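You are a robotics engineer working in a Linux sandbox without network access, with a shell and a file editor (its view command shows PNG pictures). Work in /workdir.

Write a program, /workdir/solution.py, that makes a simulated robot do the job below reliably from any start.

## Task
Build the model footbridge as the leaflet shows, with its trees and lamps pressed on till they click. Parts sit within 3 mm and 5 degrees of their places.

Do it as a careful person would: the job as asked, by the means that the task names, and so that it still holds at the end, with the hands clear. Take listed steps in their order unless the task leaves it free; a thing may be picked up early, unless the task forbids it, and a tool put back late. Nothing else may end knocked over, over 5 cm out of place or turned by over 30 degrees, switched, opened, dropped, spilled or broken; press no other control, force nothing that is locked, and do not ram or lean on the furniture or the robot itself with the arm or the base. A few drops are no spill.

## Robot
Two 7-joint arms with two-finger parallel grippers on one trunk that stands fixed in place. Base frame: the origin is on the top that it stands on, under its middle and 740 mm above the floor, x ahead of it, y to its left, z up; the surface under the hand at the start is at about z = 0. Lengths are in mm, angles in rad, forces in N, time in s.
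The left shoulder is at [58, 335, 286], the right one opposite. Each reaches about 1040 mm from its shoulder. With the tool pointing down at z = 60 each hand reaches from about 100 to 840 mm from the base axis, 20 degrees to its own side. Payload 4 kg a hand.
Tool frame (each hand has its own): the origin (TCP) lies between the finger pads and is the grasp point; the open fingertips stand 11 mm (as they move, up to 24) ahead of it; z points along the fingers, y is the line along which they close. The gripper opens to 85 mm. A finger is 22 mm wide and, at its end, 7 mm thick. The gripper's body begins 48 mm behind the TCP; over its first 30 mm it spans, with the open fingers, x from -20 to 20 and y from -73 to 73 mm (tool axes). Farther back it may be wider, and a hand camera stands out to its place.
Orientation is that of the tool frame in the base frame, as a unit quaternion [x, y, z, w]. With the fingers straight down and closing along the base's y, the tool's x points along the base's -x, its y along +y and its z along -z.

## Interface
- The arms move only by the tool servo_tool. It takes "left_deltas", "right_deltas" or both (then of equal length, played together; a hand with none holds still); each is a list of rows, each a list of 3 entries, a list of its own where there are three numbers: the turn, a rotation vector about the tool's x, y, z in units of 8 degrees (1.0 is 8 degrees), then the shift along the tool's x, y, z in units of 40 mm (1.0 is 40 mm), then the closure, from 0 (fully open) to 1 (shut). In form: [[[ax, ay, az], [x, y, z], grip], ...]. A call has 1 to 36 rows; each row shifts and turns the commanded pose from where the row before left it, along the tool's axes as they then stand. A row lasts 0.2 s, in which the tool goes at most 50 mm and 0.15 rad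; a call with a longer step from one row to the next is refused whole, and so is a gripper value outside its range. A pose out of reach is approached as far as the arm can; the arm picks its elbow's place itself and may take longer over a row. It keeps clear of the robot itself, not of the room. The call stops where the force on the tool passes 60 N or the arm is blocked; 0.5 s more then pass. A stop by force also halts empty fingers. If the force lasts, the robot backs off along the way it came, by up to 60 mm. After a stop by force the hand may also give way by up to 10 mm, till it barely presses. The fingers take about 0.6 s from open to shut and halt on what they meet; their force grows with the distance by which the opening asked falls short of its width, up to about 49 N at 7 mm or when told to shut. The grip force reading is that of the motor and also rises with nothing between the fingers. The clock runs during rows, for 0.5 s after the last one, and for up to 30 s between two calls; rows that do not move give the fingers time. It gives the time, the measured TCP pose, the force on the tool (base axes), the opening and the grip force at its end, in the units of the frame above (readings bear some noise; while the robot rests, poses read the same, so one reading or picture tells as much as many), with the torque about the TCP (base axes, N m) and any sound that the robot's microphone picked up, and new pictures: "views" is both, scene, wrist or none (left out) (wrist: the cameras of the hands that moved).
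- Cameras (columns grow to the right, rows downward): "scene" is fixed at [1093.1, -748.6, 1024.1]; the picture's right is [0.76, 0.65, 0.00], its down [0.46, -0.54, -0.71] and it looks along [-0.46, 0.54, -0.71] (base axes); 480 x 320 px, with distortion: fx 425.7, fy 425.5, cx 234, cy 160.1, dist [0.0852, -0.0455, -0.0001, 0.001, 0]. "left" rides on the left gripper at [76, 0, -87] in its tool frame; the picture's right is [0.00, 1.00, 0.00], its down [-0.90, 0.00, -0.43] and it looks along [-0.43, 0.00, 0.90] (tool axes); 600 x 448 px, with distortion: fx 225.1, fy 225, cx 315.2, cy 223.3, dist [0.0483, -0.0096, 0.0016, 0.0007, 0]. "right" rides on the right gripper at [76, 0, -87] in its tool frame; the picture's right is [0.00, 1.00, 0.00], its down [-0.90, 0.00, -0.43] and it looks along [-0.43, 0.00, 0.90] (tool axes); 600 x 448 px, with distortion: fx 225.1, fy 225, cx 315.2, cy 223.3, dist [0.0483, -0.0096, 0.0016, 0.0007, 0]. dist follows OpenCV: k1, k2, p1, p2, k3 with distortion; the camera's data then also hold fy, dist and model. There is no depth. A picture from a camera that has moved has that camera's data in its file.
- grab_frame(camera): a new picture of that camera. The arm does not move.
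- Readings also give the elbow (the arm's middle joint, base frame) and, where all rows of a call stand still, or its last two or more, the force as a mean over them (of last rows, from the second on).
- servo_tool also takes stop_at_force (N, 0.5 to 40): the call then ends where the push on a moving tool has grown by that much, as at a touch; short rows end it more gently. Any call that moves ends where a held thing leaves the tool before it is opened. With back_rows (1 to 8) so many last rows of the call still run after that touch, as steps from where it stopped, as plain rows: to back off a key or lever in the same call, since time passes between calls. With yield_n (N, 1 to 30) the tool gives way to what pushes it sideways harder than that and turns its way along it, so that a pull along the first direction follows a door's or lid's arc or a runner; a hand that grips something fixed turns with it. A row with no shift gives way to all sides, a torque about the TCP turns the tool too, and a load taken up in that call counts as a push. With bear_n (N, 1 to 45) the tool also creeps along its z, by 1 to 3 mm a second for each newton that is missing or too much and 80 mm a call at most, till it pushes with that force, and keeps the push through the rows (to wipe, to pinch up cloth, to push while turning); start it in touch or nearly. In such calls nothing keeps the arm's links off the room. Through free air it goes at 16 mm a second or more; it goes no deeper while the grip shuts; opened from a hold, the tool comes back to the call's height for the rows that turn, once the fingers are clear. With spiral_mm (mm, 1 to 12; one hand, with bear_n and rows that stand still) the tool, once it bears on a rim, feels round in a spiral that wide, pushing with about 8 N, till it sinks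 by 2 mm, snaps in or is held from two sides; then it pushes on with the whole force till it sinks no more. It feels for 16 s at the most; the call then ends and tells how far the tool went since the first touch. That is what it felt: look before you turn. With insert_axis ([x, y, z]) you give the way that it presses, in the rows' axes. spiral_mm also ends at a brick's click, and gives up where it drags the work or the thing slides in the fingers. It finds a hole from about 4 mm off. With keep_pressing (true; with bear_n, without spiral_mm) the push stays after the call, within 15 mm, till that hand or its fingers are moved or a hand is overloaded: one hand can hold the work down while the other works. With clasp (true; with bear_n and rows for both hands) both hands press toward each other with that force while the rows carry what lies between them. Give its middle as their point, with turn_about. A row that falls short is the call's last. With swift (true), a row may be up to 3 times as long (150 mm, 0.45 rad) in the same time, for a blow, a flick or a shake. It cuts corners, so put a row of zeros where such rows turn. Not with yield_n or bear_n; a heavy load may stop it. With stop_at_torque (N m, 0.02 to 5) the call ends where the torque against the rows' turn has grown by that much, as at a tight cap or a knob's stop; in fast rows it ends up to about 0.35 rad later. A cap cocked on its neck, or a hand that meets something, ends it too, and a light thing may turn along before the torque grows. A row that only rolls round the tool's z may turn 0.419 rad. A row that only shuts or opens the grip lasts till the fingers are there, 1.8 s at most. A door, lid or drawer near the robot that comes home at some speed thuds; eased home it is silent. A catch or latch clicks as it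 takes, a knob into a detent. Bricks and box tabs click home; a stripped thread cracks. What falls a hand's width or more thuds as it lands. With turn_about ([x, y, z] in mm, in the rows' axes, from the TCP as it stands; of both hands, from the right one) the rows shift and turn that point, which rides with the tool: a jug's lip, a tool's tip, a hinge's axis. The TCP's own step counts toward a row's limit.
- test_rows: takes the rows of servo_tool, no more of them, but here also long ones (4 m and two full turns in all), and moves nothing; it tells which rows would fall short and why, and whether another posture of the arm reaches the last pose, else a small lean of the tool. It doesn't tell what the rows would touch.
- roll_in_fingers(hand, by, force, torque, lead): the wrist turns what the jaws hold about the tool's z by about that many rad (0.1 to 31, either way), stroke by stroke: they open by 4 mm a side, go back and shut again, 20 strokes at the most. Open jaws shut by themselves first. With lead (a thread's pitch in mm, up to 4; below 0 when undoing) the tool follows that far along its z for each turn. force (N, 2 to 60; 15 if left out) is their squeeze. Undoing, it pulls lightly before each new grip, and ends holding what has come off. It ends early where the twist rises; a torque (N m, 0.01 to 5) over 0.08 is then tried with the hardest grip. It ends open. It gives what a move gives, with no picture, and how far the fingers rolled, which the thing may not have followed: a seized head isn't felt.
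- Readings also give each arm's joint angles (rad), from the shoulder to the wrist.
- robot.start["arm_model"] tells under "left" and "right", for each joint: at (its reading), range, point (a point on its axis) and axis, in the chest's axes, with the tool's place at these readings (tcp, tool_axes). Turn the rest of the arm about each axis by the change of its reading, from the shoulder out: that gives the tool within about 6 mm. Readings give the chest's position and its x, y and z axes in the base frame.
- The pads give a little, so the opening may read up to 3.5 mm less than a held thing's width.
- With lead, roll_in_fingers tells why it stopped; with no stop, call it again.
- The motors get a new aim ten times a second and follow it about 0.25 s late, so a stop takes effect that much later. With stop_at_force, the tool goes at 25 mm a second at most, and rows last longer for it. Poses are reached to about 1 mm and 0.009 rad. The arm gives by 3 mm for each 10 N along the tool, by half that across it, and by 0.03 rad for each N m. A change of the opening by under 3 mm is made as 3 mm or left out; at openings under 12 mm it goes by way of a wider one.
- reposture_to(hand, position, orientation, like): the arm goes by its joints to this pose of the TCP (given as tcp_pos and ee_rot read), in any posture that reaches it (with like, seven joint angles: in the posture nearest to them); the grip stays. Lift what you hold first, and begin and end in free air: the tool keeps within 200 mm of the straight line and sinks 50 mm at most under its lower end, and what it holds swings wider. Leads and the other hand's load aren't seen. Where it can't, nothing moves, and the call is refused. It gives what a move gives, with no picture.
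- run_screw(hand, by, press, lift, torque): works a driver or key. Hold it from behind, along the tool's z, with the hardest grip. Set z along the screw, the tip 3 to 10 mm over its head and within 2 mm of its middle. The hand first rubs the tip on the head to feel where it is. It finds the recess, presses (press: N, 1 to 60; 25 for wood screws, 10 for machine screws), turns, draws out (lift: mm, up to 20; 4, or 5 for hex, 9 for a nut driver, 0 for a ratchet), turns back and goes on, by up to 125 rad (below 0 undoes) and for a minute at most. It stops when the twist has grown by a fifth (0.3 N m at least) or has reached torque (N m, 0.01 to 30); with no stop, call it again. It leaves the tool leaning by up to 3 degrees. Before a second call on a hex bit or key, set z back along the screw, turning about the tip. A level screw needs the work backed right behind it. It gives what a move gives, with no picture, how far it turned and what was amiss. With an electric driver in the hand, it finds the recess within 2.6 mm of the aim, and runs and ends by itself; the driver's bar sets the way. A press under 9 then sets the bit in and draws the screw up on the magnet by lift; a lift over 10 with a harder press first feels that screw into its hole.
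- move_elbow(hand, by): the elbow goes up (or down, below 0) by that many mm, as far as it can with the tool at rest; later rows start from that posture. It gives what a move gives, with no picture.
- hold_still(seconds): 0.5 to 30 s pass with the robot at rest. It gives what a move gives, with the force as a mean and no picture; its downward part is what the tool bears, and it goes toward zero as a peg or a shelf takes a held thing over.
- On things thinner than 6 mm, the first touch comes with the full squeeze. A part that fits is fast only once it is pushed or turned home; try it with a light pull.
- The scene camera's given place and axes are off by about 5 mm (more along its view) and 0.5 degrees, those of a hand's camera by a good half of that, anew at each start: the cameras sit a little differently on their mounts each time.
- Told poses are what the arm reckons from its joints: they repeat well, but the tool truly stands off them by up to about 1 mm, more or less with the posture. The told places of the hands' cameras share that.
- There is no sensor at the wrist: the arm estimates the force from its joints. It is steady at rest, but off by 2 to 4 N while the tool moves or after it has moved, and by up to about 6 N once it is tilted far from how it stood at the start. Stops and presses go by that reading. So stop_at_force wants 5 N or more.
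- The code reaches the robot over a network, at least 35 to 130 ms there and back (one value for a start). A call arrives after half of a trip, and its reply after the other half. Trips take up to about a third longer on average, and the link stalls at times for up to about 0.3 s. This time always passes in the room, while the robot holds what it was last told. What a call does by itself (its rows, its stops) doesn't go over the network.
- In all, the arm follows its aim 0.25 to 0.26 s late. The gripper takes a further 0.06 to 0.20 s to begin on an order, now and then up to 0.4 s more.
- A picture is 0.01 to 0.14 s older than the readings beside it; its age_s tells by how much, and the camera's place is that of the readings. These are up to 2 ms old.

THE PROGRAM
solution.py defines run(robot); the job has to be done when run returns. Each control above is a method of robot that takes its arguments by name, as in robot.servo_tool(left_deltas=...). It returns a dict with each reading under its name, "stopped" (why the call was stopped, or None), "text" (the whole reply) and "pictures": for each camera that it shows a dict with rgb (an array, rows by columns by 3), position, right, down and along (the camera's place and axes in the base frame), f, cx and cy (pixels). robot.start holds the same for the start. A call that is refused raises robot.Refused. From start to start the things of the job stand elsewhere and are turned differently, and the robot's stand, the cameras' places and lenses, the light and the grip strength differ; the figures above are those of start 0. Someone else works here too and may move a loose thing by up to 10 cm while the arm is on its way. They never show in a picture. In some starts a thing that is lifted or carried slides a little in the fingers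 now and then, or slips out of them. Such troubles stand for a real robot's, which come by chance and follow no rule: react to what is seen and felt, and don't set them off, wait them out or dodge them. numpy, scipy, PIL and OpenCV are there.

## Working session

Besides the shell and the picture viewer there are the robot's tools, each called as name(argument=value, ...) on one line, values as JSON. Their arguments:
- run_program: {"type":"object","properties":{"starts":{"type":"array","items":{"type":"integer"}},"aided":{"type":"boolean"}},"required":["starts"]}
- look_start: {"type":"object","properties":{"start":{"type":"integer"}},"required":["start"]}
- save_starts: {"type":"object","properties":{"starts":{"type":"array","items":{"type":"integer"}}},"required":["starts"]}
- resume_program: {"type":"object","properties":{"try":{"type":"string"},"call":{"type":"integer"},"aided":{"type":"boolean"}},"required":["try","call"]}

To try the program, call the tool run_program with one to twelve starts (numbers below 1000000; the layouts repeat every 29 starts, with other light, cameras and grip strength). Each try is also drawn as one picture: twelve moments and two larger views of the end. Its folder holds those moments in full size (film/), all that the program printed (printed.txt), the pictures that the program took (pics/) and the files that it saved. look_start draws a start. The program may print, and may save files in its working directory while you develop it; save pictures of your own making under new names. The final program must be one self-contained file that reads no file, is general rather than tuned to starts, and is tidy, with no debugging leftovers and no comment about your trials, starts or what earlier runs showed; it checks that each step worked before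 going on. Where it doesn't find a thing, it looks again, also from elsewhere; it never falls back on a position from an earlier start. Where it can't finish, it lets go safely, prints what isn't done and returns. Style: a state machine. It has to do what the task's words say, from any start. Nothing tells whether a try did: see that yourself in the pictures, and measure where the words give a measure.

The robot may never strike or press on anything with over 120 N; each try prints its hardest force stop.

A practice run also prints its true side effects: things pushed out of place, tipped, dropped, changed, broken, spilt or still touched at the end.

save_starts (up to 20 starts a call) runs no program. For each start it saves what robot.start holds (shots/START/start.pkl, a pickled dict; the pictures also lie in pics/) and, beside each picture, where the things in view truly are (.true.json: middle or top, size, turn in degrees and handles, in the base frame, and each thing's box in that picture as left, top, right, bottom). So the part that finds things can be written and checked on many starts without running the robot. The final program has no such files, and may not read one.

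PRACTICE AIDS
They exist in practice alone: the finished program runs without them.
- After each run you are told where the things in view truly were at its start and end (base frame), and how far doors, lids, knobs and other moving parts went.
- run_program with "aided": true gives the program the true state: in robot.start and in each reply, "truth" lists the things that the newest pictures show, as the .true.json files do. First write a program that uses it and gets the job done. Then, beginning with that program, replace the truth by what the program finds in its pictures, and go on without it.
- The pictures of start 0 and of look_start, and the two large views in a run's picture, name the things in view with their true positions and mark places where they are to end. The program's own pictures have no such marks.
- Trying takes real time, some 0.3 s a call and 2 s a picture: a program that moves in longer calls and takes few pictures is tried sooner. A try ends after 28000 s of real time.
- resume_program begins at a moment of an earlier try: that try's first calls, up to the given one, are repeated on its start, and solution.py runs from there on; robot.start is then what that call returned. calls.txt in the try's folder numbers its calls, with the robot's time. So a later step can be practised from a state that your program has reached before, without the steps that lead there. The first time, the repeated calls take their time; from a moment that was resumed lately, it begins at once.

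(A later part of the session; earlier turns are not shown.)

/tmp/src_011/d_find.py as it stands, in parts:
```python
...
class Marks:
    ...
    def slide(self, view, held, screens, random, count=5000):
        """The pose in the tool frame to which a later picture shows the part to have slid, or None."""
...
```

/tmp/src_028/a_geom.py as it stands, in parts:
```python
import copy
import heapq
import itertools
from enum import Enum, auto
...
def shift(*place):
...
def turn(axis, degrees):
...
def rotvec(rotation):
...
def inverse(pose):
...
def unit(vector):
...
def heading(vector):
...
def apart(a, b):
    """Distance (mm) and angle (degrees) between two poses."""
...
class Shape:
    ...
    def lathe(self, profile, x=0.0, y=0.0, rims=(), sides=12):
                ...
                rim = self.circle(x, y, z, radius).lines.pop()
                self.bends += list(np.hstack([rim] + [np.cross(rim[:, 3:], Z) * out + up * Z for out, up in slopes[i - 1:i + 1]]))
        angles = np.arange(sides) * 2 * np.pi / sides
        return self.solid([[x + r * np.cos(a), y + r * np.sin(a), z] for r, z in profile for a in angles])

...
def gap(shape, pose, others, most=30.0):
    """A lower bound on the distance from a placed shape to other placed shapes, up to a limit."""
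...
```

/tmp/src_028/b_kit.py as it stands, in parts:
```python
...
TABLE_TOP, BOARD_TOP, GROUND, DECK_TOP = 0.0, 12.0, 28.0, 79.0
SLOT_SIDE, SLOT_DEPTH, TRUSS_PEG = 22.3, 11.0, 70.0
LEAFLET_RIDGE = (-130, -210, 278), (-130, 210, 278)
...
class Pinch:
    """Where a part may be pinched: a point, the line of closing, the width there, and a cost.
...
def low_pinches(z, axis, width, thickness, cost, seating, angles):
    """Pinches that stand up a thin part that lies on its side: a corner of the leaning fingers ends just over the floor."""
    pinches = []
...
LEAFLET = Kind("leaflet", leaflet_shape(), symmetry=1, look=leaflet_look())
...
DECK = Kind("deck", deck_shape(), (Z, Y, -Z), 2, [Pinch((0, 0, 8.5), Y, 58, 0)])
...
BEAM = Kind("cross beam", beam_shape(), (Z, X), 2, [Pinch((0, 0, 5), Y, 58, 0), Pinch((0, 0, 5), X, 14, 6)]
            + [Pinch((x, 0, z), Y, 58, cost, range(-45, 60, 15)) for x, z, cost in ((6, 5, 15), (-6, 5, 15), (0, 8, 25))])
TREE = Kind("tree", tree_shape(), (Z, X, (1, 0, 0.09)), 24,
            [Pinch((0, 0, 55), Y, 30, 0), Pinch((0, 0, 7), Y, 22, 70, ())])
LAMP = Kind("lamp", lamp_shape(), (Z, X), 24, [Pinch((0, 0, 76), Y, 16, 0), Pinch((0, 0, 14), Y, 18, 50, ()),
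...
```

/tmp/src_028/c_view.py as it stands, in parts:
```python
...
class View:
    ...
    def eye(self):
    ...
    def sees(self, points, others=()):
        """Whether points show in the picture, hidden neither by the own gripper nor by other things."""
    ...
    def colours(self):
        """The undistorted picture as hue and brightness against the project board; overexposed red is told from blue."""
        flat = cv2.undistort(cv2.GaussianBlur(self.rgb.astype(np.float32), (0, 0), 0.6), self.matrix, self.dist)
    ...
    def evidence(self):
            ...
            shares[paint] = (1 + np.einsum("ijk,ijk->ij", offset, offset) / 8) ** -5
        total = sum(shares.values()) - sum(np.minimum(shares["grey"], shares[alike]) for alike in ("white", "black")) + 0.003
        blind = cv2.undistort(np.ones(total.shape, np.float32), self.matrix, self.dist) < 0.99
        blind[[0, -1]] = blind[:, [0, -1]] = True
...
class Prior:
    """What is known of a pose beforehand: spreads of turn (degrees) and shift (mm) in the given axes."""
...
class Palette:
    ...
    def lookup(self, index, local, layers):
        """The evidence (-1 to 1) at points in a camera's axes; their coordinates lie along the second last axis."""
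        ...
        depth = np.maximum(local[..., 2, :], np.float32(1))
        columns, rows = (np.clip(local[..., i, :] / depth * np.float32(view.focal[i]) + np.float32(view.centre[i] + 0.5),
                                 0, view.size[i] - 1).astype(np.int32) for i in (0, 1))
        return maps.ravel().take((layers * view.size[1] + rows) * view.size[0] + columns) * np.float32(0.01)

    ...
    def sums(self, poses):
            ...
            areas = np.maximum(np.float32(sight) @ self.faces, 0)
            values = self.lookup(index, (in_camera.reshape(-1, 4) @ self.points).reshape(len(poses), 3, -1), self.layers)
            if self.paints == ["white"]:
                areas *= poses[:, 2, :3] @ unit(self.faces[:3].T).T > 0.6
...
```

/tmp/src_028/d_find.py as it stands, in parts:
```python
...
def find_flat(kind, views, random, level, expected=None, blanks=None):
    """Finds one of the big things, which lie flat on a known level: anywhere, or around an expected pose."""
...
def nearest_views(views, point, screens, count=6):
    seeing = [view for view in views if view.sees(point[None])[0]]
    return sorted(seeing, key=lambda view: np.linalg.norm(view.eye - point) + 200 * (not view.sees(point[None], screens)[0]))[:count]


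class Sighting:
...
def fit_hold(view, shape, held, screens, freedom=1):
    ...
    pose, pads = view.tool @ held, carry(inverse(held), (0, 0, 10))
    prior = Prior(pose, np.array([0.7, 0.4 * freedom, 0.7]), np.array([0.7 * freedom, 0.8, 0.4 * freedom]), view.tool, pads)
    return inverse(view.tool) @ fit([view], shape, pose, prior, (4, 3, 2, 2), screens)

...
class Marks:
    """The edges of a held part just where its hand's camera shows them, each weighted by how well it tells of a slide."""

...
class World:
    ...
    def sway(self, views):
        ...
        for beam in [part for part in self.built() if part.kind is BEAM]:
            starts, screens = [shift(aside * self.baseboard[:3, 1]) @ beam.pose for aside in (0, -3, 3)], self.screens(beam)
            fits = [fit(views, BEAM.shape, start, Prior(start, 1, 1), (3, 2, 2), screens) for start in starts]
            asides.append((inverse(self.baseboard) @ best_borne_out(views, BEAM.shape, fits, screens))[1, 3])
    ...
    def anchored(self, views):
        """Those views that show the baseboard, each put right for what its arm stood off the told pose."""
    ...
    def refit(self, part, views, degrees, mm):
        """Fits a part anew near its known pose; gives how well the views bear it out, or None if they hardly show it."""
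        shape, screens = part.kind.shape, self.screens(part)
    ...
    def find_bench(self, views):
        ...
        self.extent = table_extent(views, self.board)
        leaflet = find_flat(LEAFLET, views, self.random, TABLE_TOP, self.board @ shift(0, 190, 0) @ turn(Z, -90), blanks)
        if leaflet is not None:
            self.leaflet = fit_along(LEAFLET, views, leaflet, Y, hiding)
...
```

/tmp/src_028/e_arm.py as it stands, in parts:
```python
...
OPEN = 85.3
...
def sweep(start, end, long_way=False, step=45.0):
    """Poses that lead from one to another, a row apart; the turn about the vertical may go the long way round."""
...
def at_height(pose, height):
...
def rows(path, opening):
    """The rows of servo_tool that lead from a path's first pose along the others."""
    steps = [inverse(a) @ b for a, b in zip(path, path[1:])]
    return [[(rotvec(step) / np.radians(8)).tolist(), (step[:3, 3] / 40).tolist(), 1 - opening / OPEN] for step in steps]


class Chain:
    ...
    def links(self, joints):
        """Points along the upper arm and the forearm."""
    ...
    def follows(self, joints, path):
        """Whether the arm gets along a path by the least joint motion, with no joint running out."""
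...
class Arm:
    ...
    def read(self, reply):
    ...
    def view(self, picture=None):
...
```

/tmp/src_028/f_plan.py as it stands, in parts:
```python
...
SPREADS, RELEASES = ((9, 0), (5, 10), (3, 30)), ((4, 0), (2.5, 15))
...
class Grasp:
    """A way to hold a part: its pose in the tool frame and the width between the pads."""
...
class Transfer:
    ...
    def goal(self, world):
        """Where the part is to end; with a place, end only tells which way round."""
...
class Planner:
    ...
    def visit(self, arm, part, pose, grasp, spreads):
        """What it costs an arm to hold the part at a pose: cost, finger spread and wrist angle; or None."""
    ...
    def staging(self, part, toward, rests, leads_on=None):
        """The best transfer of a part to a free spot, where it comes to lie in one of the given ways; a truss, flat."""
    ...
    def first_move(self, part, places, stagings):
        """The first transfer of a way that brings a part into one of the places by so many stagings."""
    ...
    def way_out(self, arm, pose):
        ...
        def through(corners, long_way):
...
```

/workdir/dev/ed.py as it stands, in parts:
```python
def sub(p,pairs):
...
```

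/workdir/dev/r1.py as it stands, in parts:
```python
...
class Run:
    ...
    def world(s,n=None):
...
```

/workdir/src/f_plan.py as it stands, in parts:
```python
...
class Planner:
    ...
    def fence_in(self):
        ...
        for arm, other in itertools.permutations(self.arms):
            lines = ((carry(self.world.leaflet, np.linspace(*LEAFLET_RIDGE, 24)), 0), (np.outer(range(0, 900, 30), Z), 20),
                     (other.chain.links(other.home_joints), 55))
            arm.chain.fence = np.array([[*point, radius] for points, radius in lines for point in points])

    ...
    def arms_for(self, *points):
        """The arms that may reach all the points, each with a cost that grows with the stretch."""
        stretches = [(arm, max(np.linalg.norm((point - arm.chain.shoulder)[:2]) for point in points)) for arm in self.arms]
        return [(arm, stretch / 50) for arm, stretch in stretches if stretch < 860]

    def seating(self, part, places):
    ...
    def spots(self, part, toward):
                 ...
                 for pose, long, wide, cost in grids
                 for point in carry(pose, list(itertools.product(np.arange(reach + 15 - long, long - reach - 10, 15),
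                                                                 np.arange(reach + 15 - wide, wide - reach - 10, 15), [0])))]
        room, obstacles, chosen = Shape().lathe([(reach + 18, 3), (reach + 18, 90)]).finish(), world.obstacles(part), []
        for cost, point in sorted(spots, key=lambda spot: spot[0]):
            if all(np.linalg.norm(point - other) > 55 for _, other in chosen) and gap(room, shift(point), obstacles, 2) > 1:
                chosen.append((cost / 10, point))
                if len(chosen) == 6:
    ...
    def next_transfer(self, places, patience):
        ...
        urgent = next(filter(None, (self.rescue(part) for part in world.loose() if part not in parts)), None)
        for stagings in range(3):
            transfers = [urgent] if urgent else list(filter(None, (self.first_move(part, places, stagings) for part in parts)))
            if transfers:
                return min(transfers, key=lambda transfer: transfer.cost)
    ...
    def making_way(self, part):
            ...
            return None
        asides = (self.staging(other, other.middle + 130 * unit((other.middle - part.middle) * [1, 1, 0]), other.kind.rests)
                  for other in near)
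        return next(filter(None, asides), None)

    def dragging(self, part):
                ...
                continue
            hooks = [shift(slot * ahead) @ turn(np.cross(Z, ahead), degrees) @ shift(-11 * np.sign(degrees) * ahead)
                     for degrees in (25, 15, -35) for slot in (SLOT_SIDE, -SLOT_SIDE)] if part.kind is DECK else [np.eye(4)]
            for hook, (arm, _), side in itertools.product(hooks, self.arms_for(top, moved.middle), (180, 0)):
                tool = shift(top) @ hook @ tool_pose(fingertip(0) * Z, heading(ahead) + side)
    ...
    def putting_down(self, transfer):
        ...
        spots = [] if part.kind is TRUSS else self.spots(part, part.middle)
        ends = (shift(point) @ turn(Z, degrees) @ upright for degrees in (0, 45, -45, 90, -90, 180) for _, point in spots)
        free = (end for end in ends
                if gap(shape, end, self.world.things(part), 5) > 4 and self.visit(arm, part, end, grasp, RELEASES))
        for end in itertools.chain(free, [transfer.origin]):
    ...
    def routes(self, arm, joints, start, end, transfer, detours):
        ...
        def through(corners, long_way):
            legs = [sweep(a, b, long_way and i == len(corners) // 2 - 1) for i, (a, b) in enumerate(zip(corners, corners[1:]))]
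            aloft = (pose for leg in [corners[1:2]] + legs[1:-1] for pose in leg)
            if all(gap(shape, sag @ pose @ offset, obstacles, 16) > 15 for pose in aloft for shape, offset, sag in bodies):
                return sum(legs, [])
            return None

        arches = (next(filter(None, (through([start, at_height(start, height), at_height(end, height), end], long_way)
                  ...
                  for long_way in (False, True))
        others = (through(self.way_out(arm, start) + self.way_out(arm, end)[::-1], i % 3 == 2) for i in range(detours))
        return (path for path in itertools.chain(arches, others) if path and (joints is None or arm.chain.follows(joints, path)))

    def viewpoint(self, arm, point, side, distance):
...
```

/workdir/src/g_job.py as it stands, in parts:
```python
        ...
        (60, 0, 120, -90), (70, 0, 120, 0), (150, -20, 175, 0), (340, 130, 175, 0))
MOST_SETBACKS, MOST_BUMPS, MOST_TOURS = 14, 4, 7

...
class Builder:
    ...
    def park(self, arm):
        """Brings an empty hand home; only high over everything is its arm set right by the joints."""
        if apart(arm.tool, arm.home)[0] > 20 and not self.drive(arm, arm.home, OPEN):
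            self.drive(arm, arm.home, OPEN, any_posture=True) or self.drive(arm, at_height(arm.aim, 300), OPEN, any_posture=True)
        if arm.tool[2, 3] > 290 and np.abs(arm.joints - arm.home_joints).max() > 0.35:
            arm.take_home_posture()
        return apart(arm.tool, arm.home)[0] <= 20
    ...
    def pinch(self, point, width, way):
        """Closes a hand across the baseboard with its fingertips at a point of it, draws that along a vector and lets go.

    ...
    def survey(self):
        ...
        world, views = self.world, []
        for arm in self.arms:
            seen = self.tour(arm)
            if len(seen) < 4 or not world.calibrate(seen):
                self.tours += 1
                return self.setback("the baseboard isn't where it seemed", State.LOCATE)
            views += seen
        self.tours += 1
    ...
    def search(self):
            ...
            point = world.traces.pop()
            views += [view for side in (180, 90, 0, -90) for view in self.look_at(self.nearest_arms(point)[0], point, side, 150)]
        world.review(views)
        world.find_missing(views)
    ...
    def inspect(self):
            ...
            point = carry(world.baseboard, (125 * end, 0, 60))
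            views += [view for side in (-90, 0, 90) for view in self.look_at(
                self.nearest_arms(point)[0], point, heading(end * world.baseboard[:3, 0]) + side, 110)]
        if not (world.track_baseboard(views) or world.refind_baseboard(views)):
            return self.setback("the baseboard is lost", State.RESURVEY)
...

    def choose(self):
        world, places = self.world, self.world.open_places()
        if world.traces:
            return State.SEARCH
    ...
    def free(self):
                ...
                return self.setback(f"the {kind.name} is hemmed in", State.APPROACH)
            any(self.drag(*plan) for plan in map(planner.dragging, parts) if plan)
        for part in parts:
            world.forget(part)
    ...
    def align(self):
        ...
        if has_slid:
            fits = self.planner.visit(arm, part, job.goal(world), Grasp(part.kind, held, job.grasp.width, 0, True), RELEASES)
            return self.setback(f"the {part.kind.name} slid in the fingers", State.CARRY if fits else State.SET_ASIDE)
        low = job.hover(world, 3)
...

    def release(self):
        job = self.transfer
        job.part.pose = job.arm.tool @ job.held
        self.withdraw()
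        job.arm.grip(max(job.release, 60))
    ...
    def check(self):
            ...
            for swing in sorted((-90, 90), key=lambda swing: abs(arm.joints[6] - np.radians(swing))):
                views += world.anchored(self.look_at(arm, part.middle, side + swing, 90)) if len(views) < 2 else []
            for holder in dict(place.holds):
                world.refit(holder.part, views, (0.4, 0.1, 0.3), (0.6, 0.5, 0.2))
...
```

View /workdir/runs/028_start220/film.png

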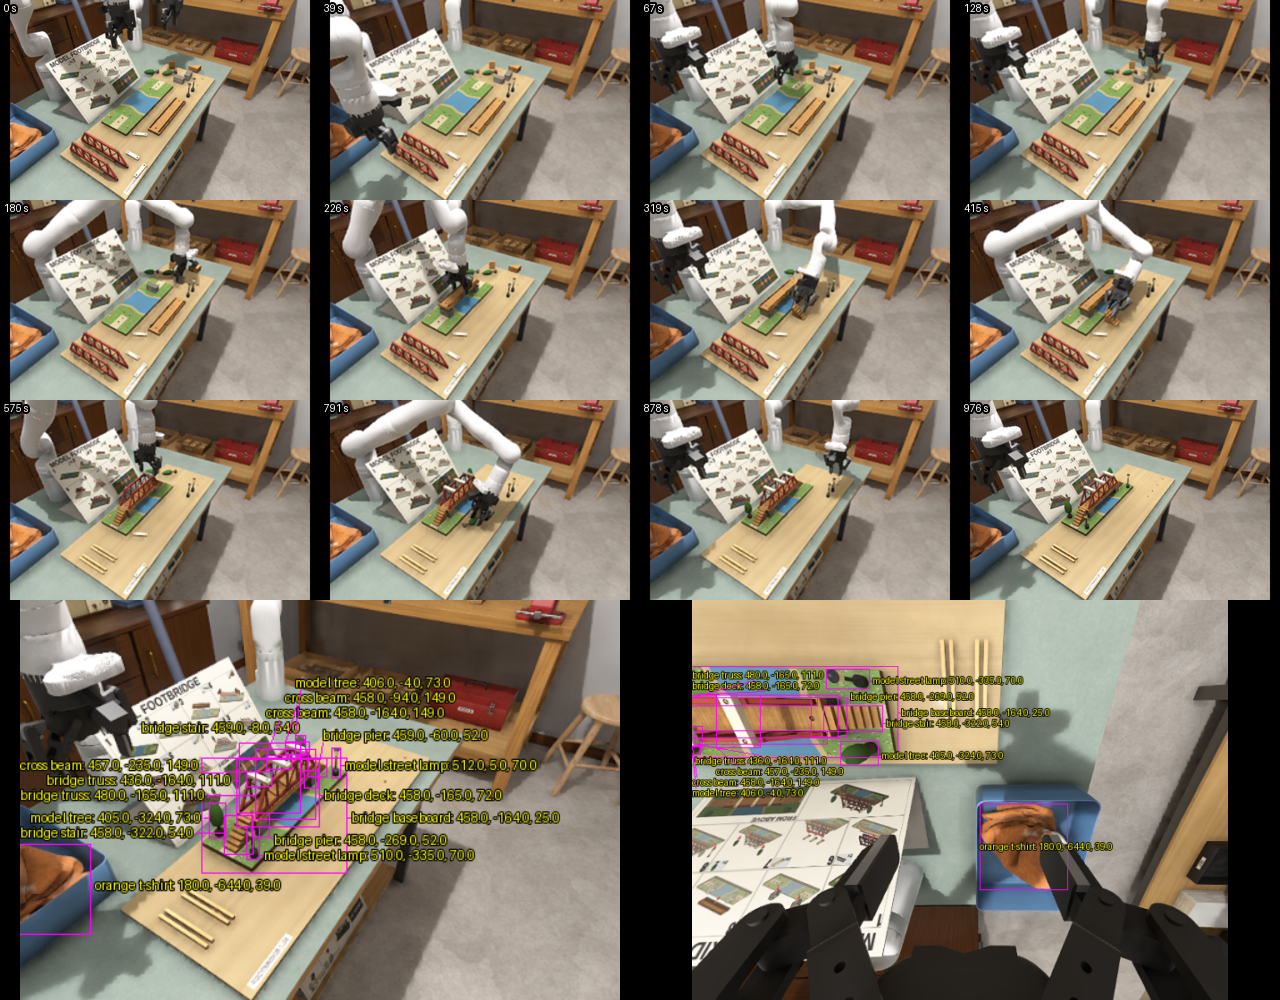

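```bash
cd /workdir; cat dev/ed.py; python3 - <<'E'
exec(open('/workdir/dev/ed.py').read())
sub('src/a_geom.py',[
("import copy\nimport heapq\n", '''"""Builds the model footbridge in the leaflet's order: piers, deck, stairs, trusses, cross beams, trees and lamps.

The hands' cameras tour the bench, and a model of each part is fitted to the colours and edges of their pictures.
A planner then chooses hand, grasp and route for one part at a time, and stands it up first where it lies on its side.
Each part is measured in the fingers, lowered by feel and looked at afterward; trees and lamps are pressed till they
click. The state machine is the class Builder, at the end of the file. Lengths are in mm and forces in N.
"""
import copy
import heapq
'''),
("""                self.bends += list(np.hstack([rim] + [np.cross(rim[:, 3:], Z) * out + up * Z for out, up in slopes[i - 1:i + 1]]))
""","""                flanks = [np.cross(rim[:, 3:], Z) * out + up * Z for out, up in slopes[i - 1:i + 1]]
                self.bends += list(np.hstack([rim] + flanks))
"""),
])
sub('src/b_kit.py',[
('''"""Pinches that stand up a thin part that lies on its side: a corner of the leaning fingers ends just over the floor."""''',
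 '''"""Pinches that stand up a thin, lying part: a corner of the leaning fingers ends just over the floor."""'''),
("""            + [Pinch((x, 0, z), Y, 58, cost, range(-45, 60, 15)) for x, z, cost in ((6, 5, 15), (-6, 5, 15), (0, 8, 25))])
""","""            + [Pinch((x, 0, z), Y, 58, cost, range(-45, 60, 15))
               for x, z, cost in ((6, 5, 15), (-6, 5, 15), (0, 8, 25))])
"""),
])
sub('src/c_view.py',[
('''"""The undistorted picture as hue and brightness against the project board; overexposed red is told from blue."""''',
 '''"""The undistorted picture as hue and brightness against the project board; clipped red is told from blue."""'''),
("""        total = sum(shares.values()) - sum(np.minimum(shares["grey"], shares[alike]) for alike in ("white", "black")) + 0.003
""","""        counted_twice = sum(np.minimum(shares["grey"], shares[alike]) for alike in ("white", "black"))
        total = sum(shares.values()) - counted_twice + 0.003
"""),
("""        columns, rows = (np.clip(local[..., i, :] / depth * np.float32(view.focal[i]) + np.float32(view.centre[i] + 0.5),
                                 0, view.size[i] - 1).astype(np.int32) for i in (0, 1))
""","""        focal, centre = np.float32(view.focal), np.float32(view.centre + 0.5)
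        columns, rows = (np.clip(local[..., i, :] / depth * focal[i] + centre[i], 0, view.size[i] - 1).astype(np.int32)
                         for i in (0, 1))
"""),
("""            values = self.lookup(index, (in_camera.reshape(-1, 4) @ self.points).reshape(len(poses), 3, -1), self.layers)
""","""            local = (in_camera.reshape(-1, 4) @ self.points).reshape(len(poses), 3, -1)
            values = self.lookup(index, local, self.layers)
"""),
])
sub('src/d_find.py',[
("""    seeing = [view for view in views if view.sees(point[None])[0]]
    return sorted(seeing, key=lambda view: np.linalg.norm(view.eye - point) + 200 * (not view.sees(point[None], screens)[0]))[:count]
""","""    seeing = [view for view in views if view.sees(point[None])[0]]
    seeing.sort(key=lambda view: np.linalg.norm(view.eye - point) + 200 * (not view.sees(point[None], screens)[0]))
    return seeing[:count]
"""),
("""    prior = Prior(pose, np.array([0.7, 0.4 * freedom, 0.7]), np.array([0.7 * freedom, 0.8, 0.4 * freedom]), view.tool, pads)
""","""    degrees, mm = np.array([0.7, 0.4 * freedom, 0.7]), np.array([0.7 * freedom, 0.8, 0.4 * freedom])
    prior = Prior(pose, degrees, mm, view.tool, pads)
"""),
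('''"""The edges of a held part just where its hand's camera shows them, each weighted by how well it tells of a slide."""''',
 '''"""The edges of a held part just where its hand's camera shows them, weighted by how well they tell of a slide."""'''),
("""            starts, screens = [shift(aside * self.baseboard[:3, 1]) @ beam.pose for aside in (0, -3, 3)], self.screens(beam)
""","""            starts = [shift(aside * self.baseboard[:3, 1]) @ beam.pose for aside in (0, -3, 3)]
            screens = self.screens(beam)
"""),
('''"""Fits a part anew near its known pose; gives how well the views bear it out, or None if they hardly show it."""''',
 '''"""Fits a part anew near its known pose; gives how well the views bear it out, or None if it hardly shows."""'''),
("""        leaflet = find_flat(LEAFLET, views, self.random, TABLE_TOP, self.board @ shift(0, 190, 0) @ turn(Z, -90), blanks)
""","""        behind_board = self.board @ shift(0, 190, 0) @ turn(Z, -90)
        leaflet = find_flat(LEAFLET, views, self.random, TABLE_TOP, behind_board, blanks)
"""),
])
sub('src/e_arm.py',[
("""    steps = [inverse(a) @ b for a, b in zip(path, path[1:])]
    return [[(rotvec(step) / np.radians(8)).tolist(), (step[:3, 3] / 40).tolist(), 1 - opening / OPEN] for step in steps]
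""","""    steps, closure = [inverse(a) @ b for a, b in zip(path, path[1:])], 1 - opening / OPEN
    return [[(rotvec(step) / np.radians(8)).tolist(), (step[:3, 3] / 40).tolist(), closure] for step in steps]
"""),
])
sub('src/f_plan.py',[
("""            lines = ((carry(self.world.leaflet, np.linspace(*LEAFLET_RIDGE, 24)), 0), (np.outer(range(0, 900, 30), Z), 20),
                     (other.chain.links(other.home_joints), 55))
""","""            lines = ((carry(self.world.leaflet, np.linspace(*LEAFLET_RIDGE, 24)), 0),
                     (np.outer(range(0, 900, 30), Z), 20), (other.chain.links(other.home_joints), 55))
"""),
("""        stretches = [(arm, max(np.linalg.norm((point - arm.chain.shoulder)[:2]) for point in points)) for arm in self.arms]
""","""        stretches = [(arm, max(np.linalg.norm((point - arm.chain.shoulder)[:2]) for point in points))
                     for arm in self.arms]
"""),
("""                 for point in carry(pose, list(itertools.product(np.arange(reach + 15 - long, long - reach - 10, 15),
                                                                 np.arange(reach + 15 - wide, wide - reach - 10, 15), [0])))]
""","""                 for point in carry(pose, [(x, y, 0) for x in np.arange(reach + 15 - long, long - reach - 10, 15)
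                                           for y in np.arange(reach + 15 - wide, wide - reach - 10, 15)])]
"""),
("""            if all(np.linalg.norm(point - other) > 55 for _, other in chosen) and gap(room, shift(point), obstacles, 2) > 1:
""","""            is_new = all(np.linalg.norm(point - other) > 55 for _, other in chosen)
            if is_new and gap(room, shift(point), obstacles, 2) > 1:
"""),
("""        for stagings in range(3):
            transfers = [urgent] if urgent else list(filter(None, (self.first_move(part, places, stagings) for part in parts)))
""","""        if urgent:
            return urgent
        for stagings in range(3):
            transfers = list(filter(None, (self.first_move(part, places, stagings) for part in parts)))
"""),
("""        asides = (self.staging(other, other.middle + 130 * unit((other.middle - part.middle) * [1, 1, 0]), other.kind.rests)
                  for other in near)
""","""        aways = {other: other.middle + 130 * unit((other.middle - part.middle) * [1, 1, 0]) for other in near}
        asides = (self.staging(other, aways[other], other.kind.rests) for other in near)
"""),
("""            hooks = [shift(slot * ahead) @ turn(np.cross(Z, ahead), degrees) @ shift(-11 * np.sign(degrees) * ahead)
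                     for degrees in (25, 15, -35) for slot in (SLOT_SIDE, -SLOT_SIDE)] if part.kind is DECK else [np.eye(4)]
""","""            hooks = [np.eye(4)]
            if part.kind is DECK:
                hooks = [shift(slot * ahead) @ turn(np.cross(Z, ahead), degrees) @ shift(-11 * np.sign(degrees) * ahead)
                         for degrees in (25, 15, -35) for slot in (SLOT_SIDE, -SLOT_SIDE)]
"""),
("""        ends = (shift(point) @ turn(Z, degrees) @ upright for degrees in (0, 45, -45, 90, -90, 180) for _, point in spots)
""","""        ends = (shift(point) @ turn(Z, degrees) @ upright
                for degrees in (0, 45, -45, 90, -90, 180) for _, point in spots)
"""),
("""            legs = [sweep(a, b, long_way and i == len(corners) // 2 - 1) for i, (a, b) in enumerate(zip(corners, corners[1:]))]
            aloft = (pose for leg in [corners[1:2]] + legs[1:-1] for pose in leg)
            if all(gap(shape, sag @ pose @ offset, obstacles, 16) > 15 for pose in aloft for shape, offset, sag in bodies):
""","""            legs = [sweep(a, b, long_way and i == len(corners) // 2 - 1)
                    for i, (a, b) in enumerate(zip(corners, corners[1:]))]
            aloft = (pose for leg in [corners[1:2]] + legs[1:-1] for pose in leg)
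            if all(gap(shape, sag @ pose @ offset, obstacles, 16) > 15
                   for pose in aloft for shape, offset, sag in bodies):
"""),
("""        others = (through(self.way_out(arm, start) + self.way_out(arm, end)[::-1], i % 3 == 2) for i in range(detours))
        return (path for path in itertools.chain(arches, others) if path and (joints is None or arm.chain.follows(joints, path)))
""","""        drawn = (through(self.way_out(arm, start) + self.way_out(arm, end)[::-1], i % 3 == 2) for i in range(detours))
        return (path for path in itertools.chain(arches, drawn)
                if path and (joints is None or arm.chain.follows(joints, path)))
"""),
])
sub('src/g_job.py',[
("""        if apart(arm.tool, arm.home)[0] > 20 and not self.drive(arm, arm.home, OPEN):
            self.drive(arm, arm.home, OPEN, any_posture=True) or self.drive(arm, at_height(arm.aim, 300), OPEN, any_posture=True)
""","""        if apart(arm.tool, arm.home)[0] > 20 and not self.drive(arm, arm.home, OPEN):
            if not self.drive(arm, arm.home, OPEN, any_posture=True):
                self.drive(arm, at_height(arm.aim, 300), OPEN, any_posture=True)
"""),
('''"""Closes a hand across the baseboard with its fingertips at a point of it, draws that along a vector and lets go.''',
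 '''"""Closes a hand across the baseboard with its fingertips at a point, draws that along a vector and lets go.'''),
("""            views += [view for side in (180, 90, 0, -90) for view in self.look_at(self.nearest_arms(point)[0], point, side, 150)]
""","""            arm = self.nearest_arms(point)[0]
            views += [view for side in (180, 90, 0, -90) for view in self.look_at(arm, point, side, 150)]
"""),
("""            fits = self.planner.visit(arm, part, job.goal(world), Grasp(part.kind, held, job.grasp.width, 0, True), RELEASES)
""","""            grasp = Grasp(part.kind, held, job.grasp.width, 0, True)
            fits = self.planner.visit(arm, part, job.goal(world), grasp, RELEASES)
"""),
("""            any(self.drag(*plan) for plan in map(planner.dragging, parts) if plan)
""","""            for plan in filter(None, map(planner.dragging, parts)):
                if self.drag(*plan):
                    break
"""),
("""            views += [view for side in (-90, 0, 90) for view in self.look_at(
                self.nearest_arms(point)[0], point, heading(end * world.baseboard[:3, 0]) + side, 110)]
""","""            arm, outward = self.nearest_arms(point)[0], heading(end * world.baseboard[:3, 0])
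            views += [view for side in (-90, 0, 90) for view in self.look_at(arm, point, outward + side, 110)]
"""),
("""                views += world.anchored(self.look_at(arm, part.middle, side + swing, 90)) if len(views) < 2 else []
""","""                if len(views) < 2:
                    views += world.anchored(self.look_at(arm, part.middle, side + swing, 90))
"""),
("""    def choose(self):
        world, places""","""    def choose(self):
        \"\"\"Plans the next move for the leaflet's first step that isn't finished.\"\"\"
        world, places"""),
("""    def release(self):
        job = self.transfer
""","""    def release(self):
        \"\"\"Lets the part go, and opens the fingers out of the camera's way.\"\"\"
        job = self.transfer
"""),
("""            if all(gap(shape, sag""","""            if all(gap(shape, sag""") if False else ("MOST_SETBACKS, MOST_BUMPS, MOST_TOURS = 14, 4, 7","MOST_SETBACKS, MOST_BUMPS, MOST_TOURS = 14, 4, 7"),
])
E
awk 'length>120{print FILENAME":"FNR": "length": "$0}' src/*.py; dev/build.sh; grep -n "DEV\|open(\|pickle\|debug\|truth\|imwrite\|\.seen" solution.py; grep -n "print(" solution.py; python3 -c "
import importlib.util,time
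t=time.time(); s=importlib.util.spec_from_file_location('s','/workdir/solution.py'); m=importlib.util.module_from_spec(s); s.loader.exec_module(m); print('ok',time.time()-t)"; diff <(cat /tmp/src_028/*.py | grep -v '#DEV') solution.py | grep -c '^[<>]'
```

```text
def sub(p,pairs):
    p='/workdir/'+p; s=open(p).read()
    for a,b in pairs:
        if isinstance(a,tuple):
            i=s.index(a[0]); j=s.index(a[1],i) if a[1] else len(s); s=s[:i]+b+s[j:]
        else:
            assert s.count(a)==1,(p,a,s.count(a)); s=s.replace(a,b)
    open(p,'w').write(s)
2414 solution.py
1996:                print("A call was refused:", refusal)
1999:        print("Not in place: " + ", ".join(undone) if undone else "The footbridge is built.")
2005:        print("Setback:", reason)
ok 0.37120699882507324
114
```

```bash
cd /workdir; python3 - <<'E'
exec(open('/workdir/dev/ed.py').read())
sub('src/g_job.py',[
("""        for arm in self.arms:
            if arm.opening == 0:
                arm.feel(-400 * Z, 7, 4)
                self.withdraw()
            self.park(arm)
""","""        job = self.transfer
        if job and job.arm.opening == 0:
            job.arm.feel(-400 * Z, 7, 4)
            self.withdraw()
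        for arm in self.arms:
            self.park(arm)
""")])
E
dev/build.sh; python3 - <<'E'
import importlib.util,builtins,dis,types
s=importlib.util.spec_from_file_location('s','/workdir/solution.py'); m=importlib.util.module_from_spec(s); s.loader.exec_module(m)
def walk(c):
    for i in dis.get_instructions(c):
        if i.opname=='LOAD_GLOBAL' and not hasattr(m,i.argval) and not hasattr(builtins,i.argval): print('undefined',c.co_name,i.argval)
    for k in c.co_consts:
        if isinstance(k,types.CodeType): walk(k)
walk(compile(open('/workdir/solution.py').read(),'s','exec')); print('checked')
E
rm -rf __pycache__; cp solution.py /tmp/final_candidate_1.py; rm -rf /tmp/src_029; cp -r src /tmp/src_029; df -h /workdir | tail -1
```

```text
2415 solution.py
checked
/dev/vda        252G   13G   70G  15% /
```

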